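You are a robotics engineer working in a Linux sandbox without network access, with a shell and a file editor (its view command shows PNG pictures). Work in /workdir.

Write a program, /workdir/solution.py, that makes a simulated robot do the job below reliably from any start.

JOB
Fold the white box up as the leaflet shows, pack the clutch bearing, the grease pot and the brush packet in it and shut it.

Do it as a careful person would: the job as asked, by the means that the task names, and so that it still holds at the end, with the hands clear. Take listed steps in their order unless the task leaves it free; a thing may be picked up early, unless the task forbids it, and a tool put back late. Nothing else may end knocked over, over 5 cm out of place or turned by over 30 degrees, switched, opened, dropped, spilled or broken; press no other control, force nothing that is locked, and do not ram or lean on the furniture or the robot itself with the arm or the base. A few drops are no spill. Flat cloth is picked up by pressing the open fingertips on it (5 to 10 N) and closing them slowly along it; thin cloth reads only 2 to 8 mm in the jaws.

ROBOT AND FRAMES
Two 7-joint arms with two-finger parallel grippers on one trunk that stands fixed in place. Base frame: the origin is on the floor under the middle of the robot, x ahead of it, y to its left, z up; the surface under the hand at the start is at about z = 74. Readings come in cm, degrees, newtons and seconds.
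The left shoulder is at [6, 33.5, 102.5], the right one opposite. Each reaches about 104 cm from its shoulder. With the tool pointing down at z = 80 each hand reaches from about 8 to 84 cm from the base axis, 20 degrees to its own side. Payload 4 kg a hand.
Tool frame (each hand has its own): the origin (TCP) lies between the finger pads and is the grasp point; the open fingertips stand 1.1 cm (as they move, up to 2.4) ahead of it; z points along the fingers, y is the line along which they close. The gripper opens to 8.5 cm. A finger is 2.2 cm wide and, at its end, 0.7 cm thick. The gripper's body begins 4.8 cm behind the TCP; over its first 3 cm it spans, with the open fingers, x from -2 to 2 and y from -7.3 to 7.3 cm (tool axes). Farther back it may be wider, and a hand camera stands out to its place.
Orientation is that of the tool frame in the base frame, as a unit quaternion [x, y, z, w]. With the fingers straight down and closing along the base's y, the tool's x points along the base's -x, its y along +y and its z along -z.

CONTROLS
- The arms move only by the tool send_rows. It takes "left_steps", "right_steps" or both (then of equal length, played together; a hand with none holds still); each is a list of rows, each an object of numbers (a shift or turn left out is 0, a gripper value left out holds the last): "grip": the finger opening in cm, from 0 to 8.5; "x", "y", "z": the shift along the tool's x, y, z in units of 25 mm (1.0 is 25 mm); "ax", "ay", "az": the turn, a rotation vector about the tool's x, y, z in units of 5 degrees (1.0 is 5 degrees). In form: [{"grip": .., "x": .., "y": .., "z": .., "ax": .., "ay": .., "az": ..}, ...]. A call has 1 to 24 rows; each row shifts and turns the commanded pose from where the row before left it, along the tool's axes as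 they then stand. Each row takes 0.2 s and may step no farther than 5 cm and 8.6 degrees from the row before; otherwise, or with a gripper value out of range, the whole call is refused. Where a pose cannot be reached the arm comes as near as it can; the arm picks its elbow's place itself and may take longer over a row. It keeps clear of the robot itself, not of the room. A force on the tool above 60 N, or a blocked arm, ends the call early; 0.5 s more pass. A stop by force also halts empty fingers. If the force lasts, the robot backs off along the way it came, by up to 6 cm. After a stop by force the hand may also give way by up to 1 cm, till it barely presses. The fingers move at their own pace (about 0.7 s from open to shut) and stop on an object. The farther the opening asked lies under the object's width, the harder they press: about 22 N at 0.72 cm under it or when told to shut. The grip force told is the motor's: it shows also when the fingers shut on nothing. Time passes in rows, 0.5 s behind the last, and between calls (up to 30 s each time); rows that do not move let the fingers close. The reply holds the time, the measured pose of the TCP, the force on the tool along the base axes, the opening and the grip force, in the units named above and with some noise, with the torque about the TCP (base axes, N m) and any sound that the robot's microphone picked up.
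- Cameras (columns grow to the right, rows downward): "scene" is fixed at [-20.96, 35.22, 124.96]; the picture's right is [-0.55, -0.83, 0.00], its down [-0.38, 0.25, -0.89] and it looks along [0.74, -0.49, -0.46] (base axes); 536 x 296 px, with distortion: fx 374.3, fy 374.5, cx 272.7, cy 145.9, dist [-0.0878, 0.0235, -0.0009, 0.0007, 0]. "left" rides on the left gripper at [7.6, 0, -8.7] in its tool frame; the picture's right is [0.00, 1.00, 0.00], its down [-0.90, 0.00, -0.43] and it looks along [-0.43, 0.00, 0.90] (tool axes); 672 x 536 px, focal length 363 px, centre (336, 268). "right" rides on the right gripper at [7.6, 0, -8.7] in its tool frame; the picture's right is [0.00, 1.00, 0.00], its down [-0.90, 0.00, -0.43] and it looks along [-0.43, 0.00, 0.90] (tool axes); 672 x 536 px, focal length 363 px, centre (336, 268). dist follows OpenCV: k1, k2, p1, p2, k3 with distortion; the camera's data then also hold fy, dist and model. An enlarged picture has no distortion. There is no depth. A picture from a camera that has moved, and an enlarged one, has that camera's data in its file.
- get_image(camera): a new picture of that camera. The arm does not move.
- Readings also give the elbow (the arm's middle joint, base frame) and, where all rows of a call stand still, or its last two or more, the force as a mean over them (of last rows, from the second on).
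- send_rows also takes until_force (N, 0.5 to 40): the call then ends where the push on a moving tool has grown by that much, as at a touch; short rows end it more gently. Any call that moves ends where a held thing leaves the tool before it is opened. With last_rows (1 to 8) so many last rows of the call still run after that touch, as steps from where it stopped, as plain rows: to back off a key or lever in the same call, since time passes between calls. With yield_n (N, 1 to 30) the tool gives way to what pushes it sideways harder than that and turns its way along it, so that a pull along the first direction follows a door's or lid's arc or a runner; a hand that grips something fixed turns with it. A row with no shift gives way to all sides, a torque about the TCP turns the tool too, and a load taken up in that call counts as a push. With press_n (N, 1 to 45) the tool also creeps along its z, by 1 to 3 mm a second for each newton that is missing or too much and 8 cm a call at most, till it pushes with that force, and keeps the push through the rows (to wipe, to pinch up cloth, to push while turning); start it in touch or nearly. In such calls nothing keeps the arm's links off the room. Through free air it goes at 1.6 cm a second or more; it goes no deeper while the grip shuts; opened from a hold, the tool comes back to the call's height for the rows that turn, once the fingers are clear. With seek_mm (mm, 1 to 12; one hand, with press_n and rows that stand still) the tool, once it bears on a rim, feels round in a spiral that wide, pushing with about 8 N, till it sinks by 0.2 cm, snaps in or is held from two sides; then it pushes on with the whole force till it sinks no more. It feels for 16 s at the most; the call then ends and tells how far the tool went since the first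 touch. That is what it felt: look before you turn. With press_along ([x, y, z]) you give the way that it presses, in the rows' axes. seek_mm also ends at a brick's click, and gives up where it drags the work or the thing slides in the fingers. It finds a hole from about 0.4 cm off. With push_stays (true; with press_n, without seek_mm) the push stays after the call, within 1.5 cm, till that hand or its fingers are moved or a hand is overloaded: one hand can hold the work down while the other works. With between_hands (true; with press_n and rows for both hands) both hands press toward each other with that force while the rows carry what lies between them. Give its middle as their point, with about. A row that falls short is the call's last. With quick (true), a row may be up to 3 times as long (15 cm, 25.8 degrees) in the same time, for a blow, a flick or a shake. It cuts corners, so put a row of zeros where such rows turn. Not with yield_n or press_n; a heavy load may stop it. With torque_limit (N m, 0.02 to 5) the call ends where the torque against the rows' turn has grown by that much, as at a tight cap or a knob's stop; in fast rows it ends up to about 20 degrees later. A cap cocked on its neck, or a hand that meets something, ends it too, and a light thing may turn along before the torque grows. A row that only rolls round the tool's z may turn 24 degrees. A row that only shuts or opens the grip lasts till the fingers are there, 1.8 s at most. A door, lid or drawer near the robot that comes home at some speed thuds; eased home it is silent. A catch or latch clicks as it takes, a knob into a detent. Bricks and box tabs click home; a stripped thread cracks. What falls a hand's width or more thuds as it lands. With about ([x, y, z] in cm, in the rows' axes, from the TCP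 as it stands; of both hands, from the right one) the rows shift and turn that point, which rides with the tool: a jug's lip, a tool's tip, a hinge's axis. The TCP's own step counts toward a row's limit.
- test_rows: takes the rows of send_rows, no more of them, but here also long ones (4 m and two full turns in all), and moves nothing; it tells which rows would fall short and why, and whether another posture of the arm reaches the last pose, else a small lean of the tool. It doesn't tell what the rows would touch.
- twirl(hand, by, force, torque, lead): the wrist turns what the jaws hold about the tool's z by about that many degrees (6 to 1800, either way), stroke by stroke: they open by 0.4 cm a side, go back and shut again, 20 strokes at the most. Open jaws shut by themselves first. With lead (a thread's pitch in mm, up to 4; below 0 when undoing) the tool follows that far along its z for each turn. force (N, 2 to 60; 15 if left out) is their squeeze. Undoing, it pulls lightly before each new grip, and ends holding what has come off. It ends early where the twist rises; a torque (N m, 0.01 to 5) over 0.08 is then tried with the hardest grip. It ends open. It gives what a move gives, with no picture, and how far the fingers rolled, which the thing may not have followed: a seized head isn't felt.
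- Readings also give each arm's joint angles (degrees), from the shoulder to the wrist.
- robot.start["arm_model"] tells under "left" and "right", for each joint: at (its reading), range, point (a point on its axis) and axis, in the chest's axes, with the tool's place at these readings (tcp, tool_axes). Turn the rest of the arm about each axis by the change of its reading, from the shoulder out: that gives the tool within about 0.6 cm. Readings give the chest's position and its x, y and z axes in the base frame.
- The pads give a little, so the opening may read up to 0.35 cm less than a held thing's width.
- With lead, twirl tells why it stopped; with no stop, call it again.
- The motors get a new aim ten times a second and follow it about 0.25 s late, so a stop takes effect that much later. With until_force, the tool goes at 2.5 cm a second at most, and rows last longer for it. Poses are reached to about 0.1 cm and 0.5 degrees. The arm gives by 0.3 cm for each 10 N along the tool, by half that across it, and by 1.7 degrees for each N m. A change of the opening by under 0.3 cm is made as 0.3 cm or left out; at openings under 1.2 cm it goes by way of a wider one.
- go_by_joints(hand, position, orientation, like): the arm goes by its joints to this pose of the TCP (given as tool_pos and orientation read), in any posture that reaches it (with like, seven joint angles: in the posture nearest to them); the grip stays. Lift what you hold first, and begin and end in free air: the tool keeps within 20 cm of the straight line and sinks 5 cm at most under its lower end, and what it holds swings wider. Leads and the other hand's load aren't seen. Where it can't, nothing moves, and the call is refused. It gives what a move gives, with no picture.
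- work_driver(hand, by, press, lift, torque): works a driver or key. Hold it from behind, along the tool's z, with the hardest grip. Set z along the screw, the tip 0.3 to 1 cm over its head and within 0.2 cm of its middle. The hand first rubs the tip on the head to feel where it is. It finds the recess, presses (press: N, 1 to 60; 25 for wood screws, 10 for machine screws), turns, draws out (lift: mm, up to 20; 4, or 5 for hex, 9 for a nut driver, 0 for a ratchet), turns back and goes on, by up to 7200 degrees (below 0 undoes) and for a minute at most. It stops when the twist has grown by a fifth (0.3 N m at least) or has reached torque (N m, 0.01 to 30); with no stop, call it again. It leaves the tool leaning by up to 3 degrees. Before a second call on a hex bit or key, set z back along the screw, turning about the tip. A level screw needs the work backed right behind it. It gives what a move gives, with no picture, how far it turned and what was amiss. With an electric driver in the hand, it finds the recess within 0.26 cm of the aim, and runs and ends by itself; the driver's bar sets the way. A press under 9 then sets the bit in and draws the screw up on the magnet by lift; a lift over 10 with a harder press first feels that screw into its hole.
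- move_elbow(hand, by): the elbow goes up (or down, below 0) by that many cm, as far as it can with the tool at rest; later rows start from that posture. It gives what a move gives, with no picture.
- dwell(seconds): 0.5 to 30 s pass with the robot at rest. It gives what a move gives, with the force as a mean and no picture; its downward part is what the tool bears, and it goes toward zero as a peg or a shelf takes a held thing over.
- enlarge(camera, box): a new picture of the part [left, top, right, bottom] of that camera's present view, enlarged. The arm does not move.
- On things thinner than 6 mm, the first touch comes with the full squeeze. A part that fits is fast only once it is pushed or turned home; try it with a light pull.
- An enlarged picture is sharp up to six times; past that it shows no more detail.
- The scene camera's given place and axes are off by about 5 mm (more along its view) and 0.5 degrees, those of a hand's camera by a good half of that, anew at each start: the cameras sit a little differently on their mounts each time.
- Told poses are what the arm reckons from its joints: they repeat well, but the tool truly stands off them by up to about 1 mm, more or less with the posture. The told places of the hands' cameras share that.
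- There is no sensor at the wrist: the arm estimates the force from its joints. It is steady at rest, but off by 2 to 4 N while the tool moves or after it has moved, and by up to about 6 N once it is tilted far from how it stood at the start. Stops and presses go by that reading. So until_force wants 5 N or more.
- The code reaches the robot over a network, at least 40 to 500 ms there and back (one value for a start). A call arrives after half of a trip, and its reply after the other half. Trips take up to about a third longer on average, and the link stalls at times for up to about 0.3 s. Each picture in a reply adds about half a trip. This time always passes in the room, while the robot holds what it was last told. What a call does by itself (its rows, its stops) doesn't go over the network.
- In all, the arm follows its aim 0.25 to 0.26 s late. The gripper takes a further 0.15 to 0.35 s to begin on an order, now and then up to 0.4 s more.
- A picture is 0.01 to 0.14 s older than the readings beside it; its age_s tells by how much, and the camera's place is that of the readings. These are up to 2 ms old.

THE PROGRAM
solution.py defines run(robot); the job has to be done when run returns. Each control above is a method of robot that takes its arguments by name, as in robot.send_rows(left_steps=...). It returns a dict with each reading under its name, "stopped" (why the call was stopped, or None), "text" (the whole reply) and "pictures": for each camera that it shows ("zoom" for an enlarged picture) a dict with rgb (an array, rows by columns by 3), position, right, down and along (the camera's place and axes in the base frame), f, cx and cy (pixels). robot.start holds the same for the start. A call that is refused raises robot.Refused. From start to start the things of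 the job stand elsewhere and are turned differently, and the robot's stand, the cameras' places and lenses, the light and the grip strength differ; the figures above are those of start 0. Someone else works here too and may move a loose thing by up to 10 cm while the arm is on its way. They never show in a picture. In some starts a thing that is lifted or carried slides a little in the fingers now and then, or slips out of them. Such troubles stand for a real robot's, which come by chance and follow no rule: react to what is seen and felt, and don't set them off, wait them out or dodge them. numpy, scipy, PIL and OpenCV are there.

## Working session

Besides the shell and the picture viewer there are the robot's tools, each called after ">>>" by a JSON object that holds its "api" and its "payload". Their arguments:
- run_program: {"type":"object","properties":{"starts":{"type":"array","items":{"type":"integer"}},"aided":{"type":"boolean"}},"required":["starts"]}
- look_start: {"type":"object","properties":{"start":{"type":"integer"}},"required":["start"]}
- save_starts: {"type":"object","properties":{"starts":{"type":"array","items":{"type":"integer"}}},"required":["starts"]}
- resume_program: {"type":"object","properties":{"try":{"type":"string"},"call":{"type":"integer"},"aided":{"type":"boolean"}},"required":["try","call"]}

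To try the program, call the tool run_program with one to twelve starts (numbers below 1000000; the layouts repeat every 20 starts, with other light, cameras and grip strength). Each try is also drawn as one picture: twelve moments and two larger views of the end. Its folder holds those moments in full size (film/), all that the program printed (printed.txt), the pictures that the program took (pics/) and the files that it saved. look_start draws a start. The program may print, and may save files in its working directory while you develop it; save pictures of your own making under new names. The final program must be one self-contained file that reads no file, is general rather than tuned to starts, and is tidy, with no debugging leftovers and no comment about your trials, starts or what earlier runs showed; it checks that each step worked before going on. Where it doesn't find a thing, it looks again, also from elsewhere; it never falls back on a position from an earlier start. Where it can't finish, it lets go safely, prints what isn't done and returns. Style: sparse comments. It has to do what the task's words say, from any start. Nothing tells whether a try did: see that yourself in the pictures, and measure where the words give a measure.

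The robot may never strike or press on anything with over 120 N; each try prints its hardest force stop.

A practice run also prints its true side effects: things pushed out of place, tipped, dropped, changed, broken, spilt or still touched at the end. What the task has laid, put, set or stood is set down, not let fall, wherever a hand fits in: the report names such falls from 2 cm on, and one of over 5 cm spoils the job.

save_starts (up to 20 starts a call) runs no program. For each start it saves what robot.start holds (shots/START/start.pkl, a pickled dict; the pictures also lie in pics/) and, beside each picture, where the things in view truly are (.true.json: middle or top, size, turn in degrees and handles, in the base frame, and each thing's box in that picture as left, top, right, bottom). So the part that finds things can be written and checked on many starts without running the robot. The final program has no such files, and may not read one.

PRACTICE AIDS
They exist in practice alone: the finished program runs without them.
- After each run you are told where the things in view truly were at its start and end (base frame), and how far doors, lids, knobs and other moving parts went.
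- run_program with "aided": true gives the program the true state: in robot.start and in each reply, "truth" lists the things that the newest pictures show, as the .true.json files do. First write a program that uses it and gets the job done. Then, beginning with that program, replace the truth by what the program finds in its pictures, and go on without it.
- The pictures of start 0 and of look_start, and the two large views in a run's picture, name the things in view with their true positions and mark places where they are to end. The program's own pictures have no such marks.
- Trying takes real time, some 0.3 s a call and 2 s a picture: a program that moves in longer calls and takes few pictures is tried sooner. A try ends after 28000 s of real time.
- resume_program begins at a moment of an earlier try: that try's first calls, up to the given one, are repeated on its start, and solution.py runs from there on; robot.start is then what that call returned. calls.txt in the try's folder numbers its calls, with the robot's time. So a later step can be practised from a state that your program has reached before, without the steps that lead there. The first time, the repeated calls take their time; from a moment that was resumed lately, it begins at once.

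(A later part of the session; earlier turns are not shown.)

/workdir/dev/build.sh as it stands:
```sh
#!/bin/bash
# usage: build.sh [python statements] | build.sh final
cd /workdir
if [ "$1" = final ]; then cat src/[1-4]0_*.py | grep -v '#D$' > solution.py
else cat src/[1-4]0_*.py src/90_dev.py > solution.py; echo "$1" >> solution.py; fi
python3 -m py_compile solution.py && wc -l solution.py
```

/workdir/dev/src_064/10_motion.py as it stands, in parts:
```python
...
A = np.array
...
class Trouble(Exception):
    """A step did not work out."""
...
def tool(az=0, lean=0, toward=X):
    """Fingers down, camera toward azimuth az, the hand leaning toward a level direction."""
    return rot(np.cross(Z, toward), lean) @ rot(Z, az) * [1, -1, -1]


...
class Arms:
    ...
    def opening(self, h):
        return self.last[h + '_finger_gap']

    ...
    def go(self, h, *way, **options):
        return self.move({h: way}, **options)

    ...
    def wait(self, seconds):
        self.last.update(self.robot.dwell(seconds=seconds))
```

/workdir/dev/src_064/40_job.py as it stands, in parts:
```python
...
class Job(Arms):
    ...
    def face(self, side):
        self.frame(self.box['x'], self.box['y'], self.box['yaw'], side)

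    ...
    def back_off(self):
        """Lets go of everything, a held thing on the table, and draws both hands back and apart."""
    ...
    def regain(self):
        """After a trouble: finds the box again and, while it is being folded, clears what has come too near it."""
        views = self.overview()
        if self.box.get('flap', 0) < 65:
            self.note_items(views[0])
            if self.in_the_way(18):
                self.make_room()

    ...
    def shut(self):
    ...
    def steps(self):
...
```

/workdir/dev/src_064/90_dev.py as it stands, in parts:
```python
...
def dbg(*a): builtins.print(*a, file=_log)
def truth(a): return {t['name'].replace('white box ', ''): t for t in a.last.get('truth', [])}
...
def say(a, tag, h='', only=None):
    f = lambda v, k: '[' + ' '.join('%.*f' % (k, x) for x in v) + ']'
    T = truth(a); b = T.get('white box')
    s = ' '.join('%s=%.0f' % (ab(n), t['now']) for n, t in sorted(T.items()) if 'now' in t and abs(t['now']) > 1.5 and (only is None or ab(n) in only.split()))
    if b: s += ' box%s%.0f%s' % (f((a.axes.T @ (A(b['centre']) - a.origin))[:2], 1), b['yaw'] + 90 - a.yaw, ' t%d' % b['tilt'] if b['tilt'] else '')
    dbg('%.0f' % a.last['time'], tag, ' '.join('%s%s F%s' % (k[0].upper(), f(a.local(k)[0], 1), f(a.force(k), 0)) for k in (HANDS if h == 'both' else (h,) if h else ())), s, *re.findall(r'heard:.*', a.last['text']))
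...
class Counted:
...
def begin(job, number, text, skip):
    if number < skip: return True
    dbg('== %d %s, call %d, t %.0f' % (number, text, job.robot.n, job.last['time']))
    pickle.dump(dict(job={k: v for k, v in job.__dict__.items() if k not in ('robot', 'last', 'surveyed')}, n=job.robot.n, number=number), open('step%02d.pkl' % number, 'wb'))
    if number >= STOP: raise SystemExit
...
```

View /tmp/m.png

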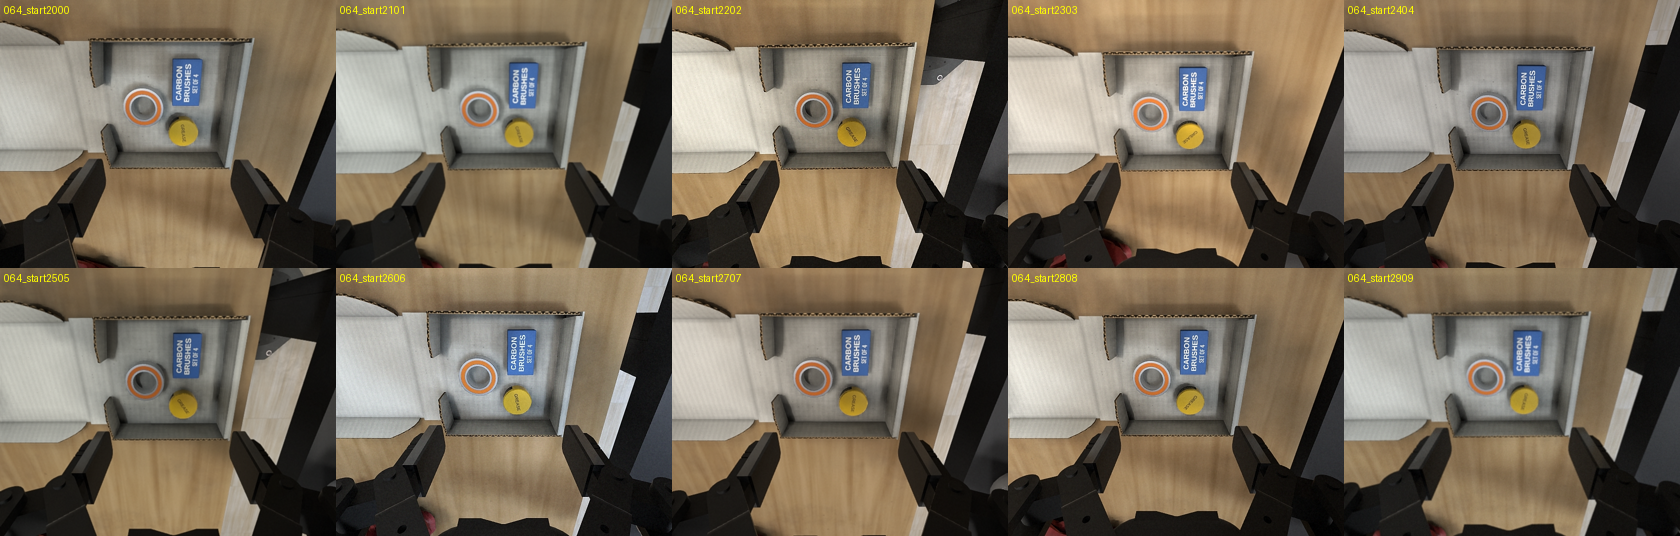

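```bash
cd /workdir && ls tmp pics | head -60; ls runs/002_start0 runs/003_start0
```

```text
pics:

tmp:
a.png
b.png
lay.py
ls.py
scenes0.png
scenes1.png
t12.txt
runs/002_start0:
calls.txt
film.png
printed.txt
solution.py

runs/003_start0:
calls.txt
film.png
printed.txt
solution.py
```

```bash
cd /workdir && cat > dev/r3.py <<'EOF'

def run(robot):
    job = Job(robot); job.robot = Counted(robot, 0)
    job.go('right', ([40, -5, 36], tool(), 4.8, 0))
    robot.enlarge(camera='scene', box=[325, 40, 445, 135])
EOF
dev/build.sh "$(cat dev/r3.py)"
```

```text
1187 solution.py
```

>>> {"api": "resume_program", "payload": {"try": "064_start2101", "call": 1, "aided": true}}

```text
start 2101: the program ran to its end; ended at 5 s after 2 calls; force stops 0; side effects: none; picture: runs/068_start2101/film.png
truly, at the start (base frame, cm): white box middle [43.5, -15.4, 74.1], turned -86.0 degrees; clutch bearing middle [37.6, 4.8, 74.9], turned -81.0 degrees; white box inside top [43.7, -15.4, 74.3], turned -86.0 degrees; grease pot middle [46.2, 7.5, 74.9], turned 108.0 degrees; brush packet middle [55.8, 3.2, 74.9], turned 14.0 degrees; white box right back ear middle [54.4, -24.4, 74.1], turned to 0.0 degrees (shut 90.0, open 0.0); white box right side middle [44.3, -25.2, 74.1], turned to 0.0 degrees (shut 90.0, open 0.0); box leaflet middle [70.0, -51.3, 87.3], turned -91.0 degrees; white box right lid wing middle [64.4, -22.7, 74.1], turned to 0.0 degrees (shut 90.0, open 0.0); white box back wall middle [53.8, -14.7, 74.1], turned to -0.0 degrees (shut 90.0, open 0.0); white box right front ear middle [33.8, -26.0, 74.1], turned to -0.0 degrees (shut 90.0, open 0.0); white box lid middle [63.5, -13.9, 74.1], turned to 0.0 degrees (shut 90.0, open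 0.0); red t-shirt middle [64.1, 38.0, 79.3], its own corners (two of the hem, then the upper outer ends) [[73.5, 35.2, 74.2], [68.7, 37.1, 74.1], [73.9, 46.1, 75.3], [71.9, 42.7, 74.4]], the middle of its top edge [61.6, 37.7, 83.3], 11% lying open; white box front wall middle [33.3, -16.2, 74.1], turned to -0.0 degrees (shut 90.0, open 0.0); white box left back ear middle [53.0, -4.9, 74.1], turned to 0.0 degrees (shut 90.0, open 0.0); white box wall top middle [30.8, -16.4, 74.1], turned to 0.0 degrees (shut 90.0, open 0.0)
truly, at the end (base frame, cm): white box middle [43.5, -15.4, 74.1], turned -86.0 degrees; clutch bearing middle [37.6, 4.8, 74.9], turned -81.0 degrees; white box inside top [43.7, -15.4, 74.3], turned -86.0 degrees; grease pot middle [46.2, 7.5, 74.9], turned 108.0 degrees; brush packet middle [55.8, 3.2, 74.9], turned 14.0 degrees; red t-shirt middle [64.1, 38.0, 79.3], its own corners (two of the hem, then the upper outer ends) [[73.5, 35.2, 74.2], [68.7, 37.1, 74.1], [73.9, 46.1, 75.3], [71.9, 42.7, 74.4]], the middle of its top edge [61.6, 37.7, 83.3], 11% lying open; white box left back ear middle [53.0, -4.9, 74.1], turned to 0.0 degrees (shut 90.0, open 0.0); white box left side middle [42.8, -5.7, 74.1], turned to 0.0 degrees (shut 90.0, open 0.0); white box left lid wing middle [63.1, -5.1, 74.1], turned to 0.0 degrees (shut 90.0, open 0.0); white box left front ear middle [32.3, -6.5, 74.1], turned to -0.0 degrees (shut 90.0, open 0.0); white box front wall middle [33.3, -16.2, 74.1], turned to -0.0 degrees (shut 90.0, open 0.0); white box wall top middle [30.8, -16.4, 74.1], turned to 0.0 degrees (shut 90.0, open 0.0); white box inner wall middle [28.4, -16.6, 74.1], turned to 0.0 degrees (shut 90.0, open 0.0); white box back wall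 middle [53.8, -14.7, 74.1], turned to -0.0 degrees (shut 90.0, open 0.0); white box right side middle [44.3, -25.2, 74.1], turned to 0.0 degrees (shut 90.0, open 0.0); white box lid middle [63.5, -13.9, 74.1], turned to 0.0 degrees (shut 90.0, open 0.0)
truly, parts that move: white box right back ear turns from 90 (shut) to 0 (open) degrees: 0 at the start, 0 to 0 on the way, 0 at the end; white box right side turns from 90 (shut) to 0 (open) degrees: 0 at the start, 0 to 0 on the way, 0 at the end; white box right lid wing turns from 90 (shut) to 0 (open) degrees: 0 at the start, 0 to 0 on the way, 0 at the end; white box back wall turns from 90 (shut) to 0 (open) degrees: -0 at the start, -0 to -0 on the way, -0 at the end; white box right front ear turns from 90 (shut) to 0 (open) degrees: -0 at the start, -0 to -0 on the way, -0 at the end; white box lid turns from 90 (shut) to 0 (open) degrees: 0 at the start, 0 to 0 on the way, 0 at the end; white box front wall turns from 90 (shut) to 0 (open) degrees: -0 at the start, -0 to -0 on the way, -0 at the end; white box left back ear turns from 90 (shut) to 0 (open) degrees: 0 at the start, 0 to 0 on the way, 0 at the end
```

```bash
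cd /workdir && d=$(ls -d runs/* | tail -1); cp $d/pics/*zoom.png tmp/leaflet.png; dev/build.sh final
```

```text
1089 solution.py
```

View /workdir/tmp/leaflet.png

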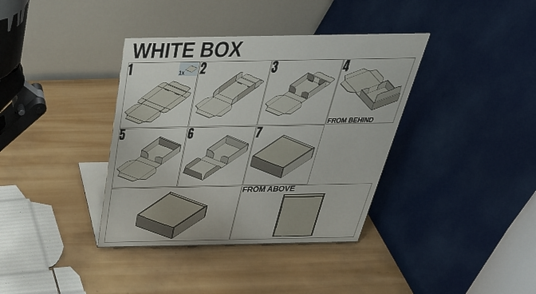

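```bash
cd /workdir && sed -n 560,583p src/40_job.py && sed -n 652,676p src/40_job.py && sed -n 164,175p src/10_motion.py
```

```text
    def lift_lid(self):
        """Takes the lid by a wing and creases the back wall's foot, so that the lid's edge stays off the table.
        The hand turns less than the lid, or its wrist would come too near the robot."""
        h, R, foot, pad = self.own, tool(), A([END_U, 0, CARD / 2]), A([18.5, 7.2, 2.1])
        held = lambda deg, turn: (foot + rot(-Y, deg) @ (pad - foot) - 1.1 * rot(-Y, turn) @ Z, rot(-Y, turn) @ R, 1.5)
        grip = held(0, 0)[0]
        self.go(h, (grip + Y + 6 * Z, R, 4.8, 5), (grip + Y, R, 2), (grip, R, .5), loaded=True)
        self.go(h, (grip, R, 2, 0), loaded=True)
        say(self, 'wing grip %.2f' % self.opening(h), h, 'BW lid LLW RLW')  #D
        if self.opening(h) < .1:
            raise Trouble('the wing is not in the fingers')
        self.go(h, *[held(deg, deg * .58) for deg in np.linspace(7, 77, 11)], loaded=True)
        self.wait(4)
        say(self, 'top %.2f' % self.opening(h), h, 'BW lid LLW RLW')  #D
        way = [held(deg, deg - 32) for deg in np.linspace(70, 42, 5)]
        self.go(h, *way, loaded=True)
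        tip, R, _ = way[-1]
        self.go(h, (tip, R, 1, 5), loaded=True)
        self.go(h, (tip - 5 * R[:, 2], R, 2), ([16, 16, 16], tool(), 4, 0))
        self.box['back'] = 30
        say(self, 'lifted', h, 'BW lid LLW RLW')  #D

    def tuck_wings(self):


def run(robot):
    job = Job(robot)
    job, skip = resumed(job)  #D
    for number, (text, step) in enumerate(job.steps()):
        if begin(job, number, text, skip): continue  #D
        for job.attempt in range(8):
            try:
                if job.attempt and job.sited:
                    job.regain()
                step()
                break
            except (Trouble, robot.Refused) as trouble:
                print(f'Trying to {text}: {trouble}.')
                say(job, 'TROUBLE %s' % trouble, 'both')  #D
                if job.attempt >= RETRIES: return  #D
                job.back_off()
        else:
            print(f'Not done: {text}, and what follows it.')
            return
    say(job, 'END')  #D
    print('The box is folded, packed and shut.')
    def settle(self, h, tip):
        """Takes a raised arm to this place with its elbow up and its joints far from their stops."""
        p, R = self.world(h, tip, tool(), self.gap[h])
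        try:
            self.last.update(self.robot.go_by_joints(hand=h, position=p.tolist(), orientation=Rot.from_matrix(R).as_quat().tolist(), like=POSTURE))
            self.cmd[h] = self.pose(h)
            dbg('settled', h, self.last['time'], self.last[h + '_joint angles'], self.last['stopped'])  #D
        except self.robot.Refused as e:
            dbg('refused', h, e)  #D
            self.go(h, *self.swing(h, tip))

    def shift(self, h, by, n):
```

```bash
cd /workdir && python3 - <<'EOF'
import re
p='src/40_job.py'; s=open(p).read()
old=s[s.index("        self.go(h, (grip + Y + 6 * Z, R, 4.8, 5)"):s.index("        self.wait(4)\n        say(self, 'top")]
new='''        self.go(h, (grip + Y + 10 * Z, R, 4.8, 5), (grip + Y, R, 2), (grip, R, .5), loaded=True)
        for way in ([(grip, R, 2, 0)], [held(deg, deg * .58) for deg in np.linspace(7, 77, 11)]):
            self.go(h, *way, loaded=True)
            say(self, 'wing grip %.2f' % self.opening(h), h, 'BW lid LLW RLW')  #D
            if self.opening(h) < .1:
                raise Trouble('the wing is not in the fingers')
'''
s=s.replace(old,new)
s=s.replace('''    for number, (text, step) in enumerate(job.steps()):
        if begin(job, number, text, skip): continue  #D
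''','''    number = -1  #D
    for text, step in job.steps():
        number += 1  #D
        if begin(job, number, text, skip): continue  #D
''')
open(p,'w').write(s)
p='src/10_motion.py'; s=open(p).read()
s=s.replace("except self.robot.Refused as e:\n            dbg('refused', h, e)  #D","except self.robot.Refused:\n            dbg('refused', h)  #D")
open(p,'w').write(s)
EOF
cat > dev/r4.py <<'EOF'

def run(robot):
    job = Job(robot); job.robot = Counted(robot, 275)
    T = truth(job); b = T['white box']
    job.box = dict(x=b['centre'][0], y=b['centre'][1], yaw=b['yaw'] + 90)
    job.box.update({'left side': 90, 'right side': 90, 'left front ear': 90, 'right front ear': 90, 'left back ear': 82, 'right back ear': 82, 'front': 90, 'rim': 82, 'inner': 97, 'left wing': 52, 'right wing': 52, 'flap': 100})
    job.site = A([45, -1.]); job.lead = -1; job.sited = True
    job.face(1)
    go, slips = job.go, list(SLIPS)
    def slipping(h, *way, **k):
        if len(way) == 11 and slips:
            n = slips.pop(0); tip, R, _ = way[n - 1]
            go(h, *way[:n], **k); go(h, (tip, R, 1, 1.2), (tip - 3 * R[:, 2], R, 1), **k); go(h, (*way[-1], 1.2), **k)
            return go(h, (*way[-1], 0), **k)
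        return go(h, *way, **k)
    job.go = slipping
    for job.attempt in range(6):
        try:
            if job.attempt:
                job.regain(); say(job, 'regained %s %s' % (job.box['back'], job.box['lid']), '', 'BW lid LLW RLW')
            job.shut(); break
        except Trouble as e:
            say(job, 'TROUBLE %s' % e, 'both', 'BW lid LLW RLW'); job.back_off()
SLIPS = [6, 9]
EOF
dev/build.sh "$(cat dev/r4.py)"
```

```text
1208 solution.py
```

>>> {"api": "resume_program", "payload": {"try": "064_start2101", "call": 275, "aided": true}}

```text
start 2101: the program ran to its end; ended at 680 s after 71 calls; force stops 0; side effects: none; picture: runs/069_start2101/film.png
truly, at the start (base frame, cm): white box middle [43.5, -15.4, 74.1], turned -86.0 degrees; clutch bearing middle [37.6, 4.8, 74.9], turned -81.0 degrees; white box inside top [43.7, -15.4, 74.3], turned -86.0 degrees; grease pot middle [46.2, 7.5, 74.9], turned 108.0 degrees; brush packet middle [55.8, 3.2, 74.9], turned 14.0 degrees; white box right back ear middle [54.4, -24.4, 74.1], turned to 0.0 degrees (shut 90.0, open 0.0); white box right side middle [44.3, -25.2, 74.1], turned to 0.0 degrees (shut 90.0, open 0.0); box leaflet middle [70.0, -51.3, 87.3], turned -91.0 degrees; white box right lid wing middle [64.4, -22.7, 74.1], turned to 0.0 degrees (shut 90.0, open 0.0); white box back wall middle [53.8, -14.7, 74.1], turned to -0.0 degrees (shut 90.0, open 0.0); white box right front ear middle [33.8, -26.0, 74.1], turned to -0.0 degrees (shut 90.0, open 0.0); white box lid middle [63.5, -13.9, 74.1], turned to 0.0 degrees (shut 90.0, open 0.0); red t-shirt middle [64.1, 38.0, 79.3], its own corners (two of the hem, then the upper outer ends) [[73.5, 35.2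, 74.2], [68.7, 37.1, 74.1], [73.9, 46.1, 75.3], [71.9, 42.7, 74.4]], the middle of its top edge [61.6, 37.7, 83.3], 11% lying open; white box front wall middle [33.3, -16.2, 74.1], turned to -0.0 degrees (shut 90.0, open 0.0); white box left back ear middle [53.0, -4.9, 74.1], turned to 0.0 degrees (shut 90.0, open 0.0); white box wall top middle [30.8, -16.4, 74.1], turned to 0.0 degrees (shut 90.0, open 0.0)
truly, at the end (base frame, cm): white box inside top [39.9, -0.5, 74.3], turned -92.0 degrees; white box left lid wing middle [40.2, 6.8, 76.5], turned to 87.4 degrees (shut 90.0, open 0.0); white box right lid wing middle [39.8, -7.8, 76.5], turned to 87.3 degrees (shut 90.0, open 0.0); white box left side middle [40.0, 7.2, 76.3], turned to 89.7 degrees (shut 90.0, open 0.0); white box right side middle [39.6, -8.2, 76.3], turned to 89.2 degrees (shut 90.0, open 0.0); white box lid middle [40.2, -0.5, 78.1], turned to 91.0 degrees (shut 90.0, open 0.0); white box wall top middle [31.9, -0.3, 78.4], turned to 81.9 degrees (shut 90.0, open 0.0); white box back wall middle [47.9, -0.7, 76.3], turned to 90.6 degrees (shut 90.0, open 0.0); white box lid flap middle [32.9, -0.3, 76.3], turned to 97.4 degrees (shut 90.0, open 0.0); white box inner wall middle [32.3, -0.3, 76.4], turned to 97.0 degrees (shut 90.0, open 0.0); white box front wall middle [31.6, -0.3, 76.3], turned to 89.4 degrees (shut 90.0, open 0.0); red t-shirt middle [64.1, 38.0, 79.3], its own corners (two of the hem, then the upper outer ends) [[73.5, 35.2, 74.2], [68.7, 37.1, 74.1], [73.9, 46.1, 75.3], [71.9, 42.7, 74.4]], the middle of its top edge [61.6, 37.7, 83.3], 11% lying open
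truly, parts that move: white box right back ear turns from 90 (shut) to 0 (open) degrees: 0 at the start, 0 to 90.1 on the way, 90 at the end; white box right side turns from 90 (shut) to 0 (open) degrees: 0 at the start, 0 to 90 on the way, 89.2 at the end; white box right lid wing turns from 90 (shut) to 0 (open) degrees: 0 at the start, 0 to 96.9 on the way, 87.3 at the end; white box back wall turns from 90 (shut) to 0 (open) degrees: -0 at the start, -0 to 90.7 on the way, 90.6 at the end; white box right front ear turns from 90 (shut) to 0 (open) degrees: -0 at the start, -0 to 90 on the way, 89.5 at the end; white box lid turns from 90 (shut) to 0 (open) degrees: 0 at the start, -48 to 91 on the way, 91 at the end; white box front wall turns from 90 (shut) to 0 (open) degrees: -0 at the start, -0 to 90.6 on the way, 89.4 at the end; white box left back ear turns from 90 (shut) to 0 (open) degrees: 0 at the start, 0 to 90 on the way, 90 at the end
```

```bash
cd /workdir && d=$(ls -d runs/* | tail -1); echo $d; grep -v " down " $d/log.txt | cut -c1-170; dev/build.sh final
```

```text
runs/069_start2101
548 front grip 0.95 L[-7.8 -4.1 2.1] F[0 -2 -2] FW=90 box[0.0 0.0]0
552 wing grip 0.32 R[18.6 7.0 1.4] F[1 -1 6] LLW=50 RLW=90 box[0.1 -0.1]0
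558 wing grip 0.00 R[9.3 7.2 9.9] F[2 -4 -1] BW=8 lid=-3 RLW=52 box[0.0 -0.1]0
558 TROUBLE the wing is not in the fingers L[-7.8 -4.1 2.1] F[0 -3 -2] R[9.3 7.2 9.9] F[2 -4 -1] BW=8 lid=-3 RLW=52 box[0.0 -0.1]0
571   see#293  [ 0.06 -0.18  0.85] sh 0.49  
571   see#293 far [ 0.05 -0.18  0.87] sh 0.48  
571   see#293 far [ 0.05 -0.18  0.87] sh 0.48  
571 regained 10 0  BW=8 LLW=50 lid=-3 RLW=52 box[-0.1 0.2]-1
580 front grip 0.95 L[-7.8 -3.9 2.2] F[0 -1 1] FW=90 box[0.0 -0.2]-1
584 wing grip 0.32 R[18.6 7.2 1.1] F[3 -3 2] BW=2 LLW=50 lid=-2 RLW=90 box[-0.1 -0.2]-1
590 wing grip 0.00 R[9.3 7.3 9.9] F[1 -4 -0] BW=17 lid=-2 RLW=52 box[0.0 -0.4]0
590 TROUBLE the wing is not in the fingers L[-7.8 -4.0 2.2] F[1 -2 -0] R[9.3 7.3 9.9] F[1 -4 -0] BW=17 lid=-2 RLW=52 box[0.0 -0.4]0
602   see#311  [ 0.04 -0.28  0.53] sh 0.51  
602   see#311 far [ 0.04 -0.27  0.52] sh 0.50  
602   see#311 far [ 0.04 -0.27  0.52] sh 0.50  
602 regained 10 10  BW=17 LLW=50 lid=-2 RLW=52 box[-0.0 0.3]-1
611 front grip 0.95 L[-7.8 -4.0 2.2] F[0 -1 -1] FW=90 box[-0.0 -0.3]-1
615 wing grip 0.32 R[18.5 7.2 1.0] F[3 -4 2] BW=2 LLW=50 lid=-2 RLW=89 box[-0.1 -0.2]-1
618 wing grip 0.32 R[9.9 7.5 10.1] F[12 -1 2] BW=91 LLW=50 lid=-34 RLW=88 box[-0.6 -0.1]-3
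622 top 0.32 R[9.8 7.5 10.0] F[11 -1 2] BW=91 LLW=50 lid=-34 RLW=88 box[-0.7 -0.1]-3
628 lifted R[16.0 16.1 15.9] F[0 -3 2] BW=39 lid=-23 RLW=52 box[0.1 -0.3]-1
639 up L[-7.8 -4.0 2.2] F[-1 -3 -2] R[2.9 2.4 13.8] F[1 -1 2] BW=91 LLW=50 LS=90 lid=32 LF=100 RLW=52 RS=89 box[-0.0 -0.3]-1
646 near L[-0.7 -11.6 11.2] F[0 -4 -3] R[1.6 6.0 12.6] F[1 -1 4] BW=91 LLW=50 LS=90 lid=31 LF=97 RLW=52 RS=89 box[-0.0 -0.3]-1
647 squeezed L[-1.3 -7.9 10.4] F[-0 -8 -2] R[0.7 4.6 11.9] F[4 4 2] BW=91 LLW=97 LS=90 lid=36 LF=97 RLW=96 RS=89 box[0.6 -0.2]-1 t1
656 unroll R[-1.9 3.7 8.4] F[2 -1 1] BW=91 LLW=87 LS=90 lid=68 LF=97 RLW=87 RS=89 box[-0.4 -0.1]-3
680   see#346  [ 0.06 -0.05 -0.46] sh 0.53  
680   see#346 far [ 0.06 -0.05 -0.46] sh 0.53  
680   see#346 far [ 0.06 -0.05 -0.46] sh 0.53  
680   see#346  [ 0.05 -0.14 -0.09] sh 0.45 lid 93/91 LLW 88/87 RLW 88/87 
680   see#346 far [ 0.05 -0.14 -0.09] sh 0.45 lid 93/91 LLW 88/87 RLW 88/87 
680   see#346 far [ 0.05 -0.14 -0.09] sh 0.45 lid 93/91 LLW 88/87 RLW 88/87 
1089 solution.py
```

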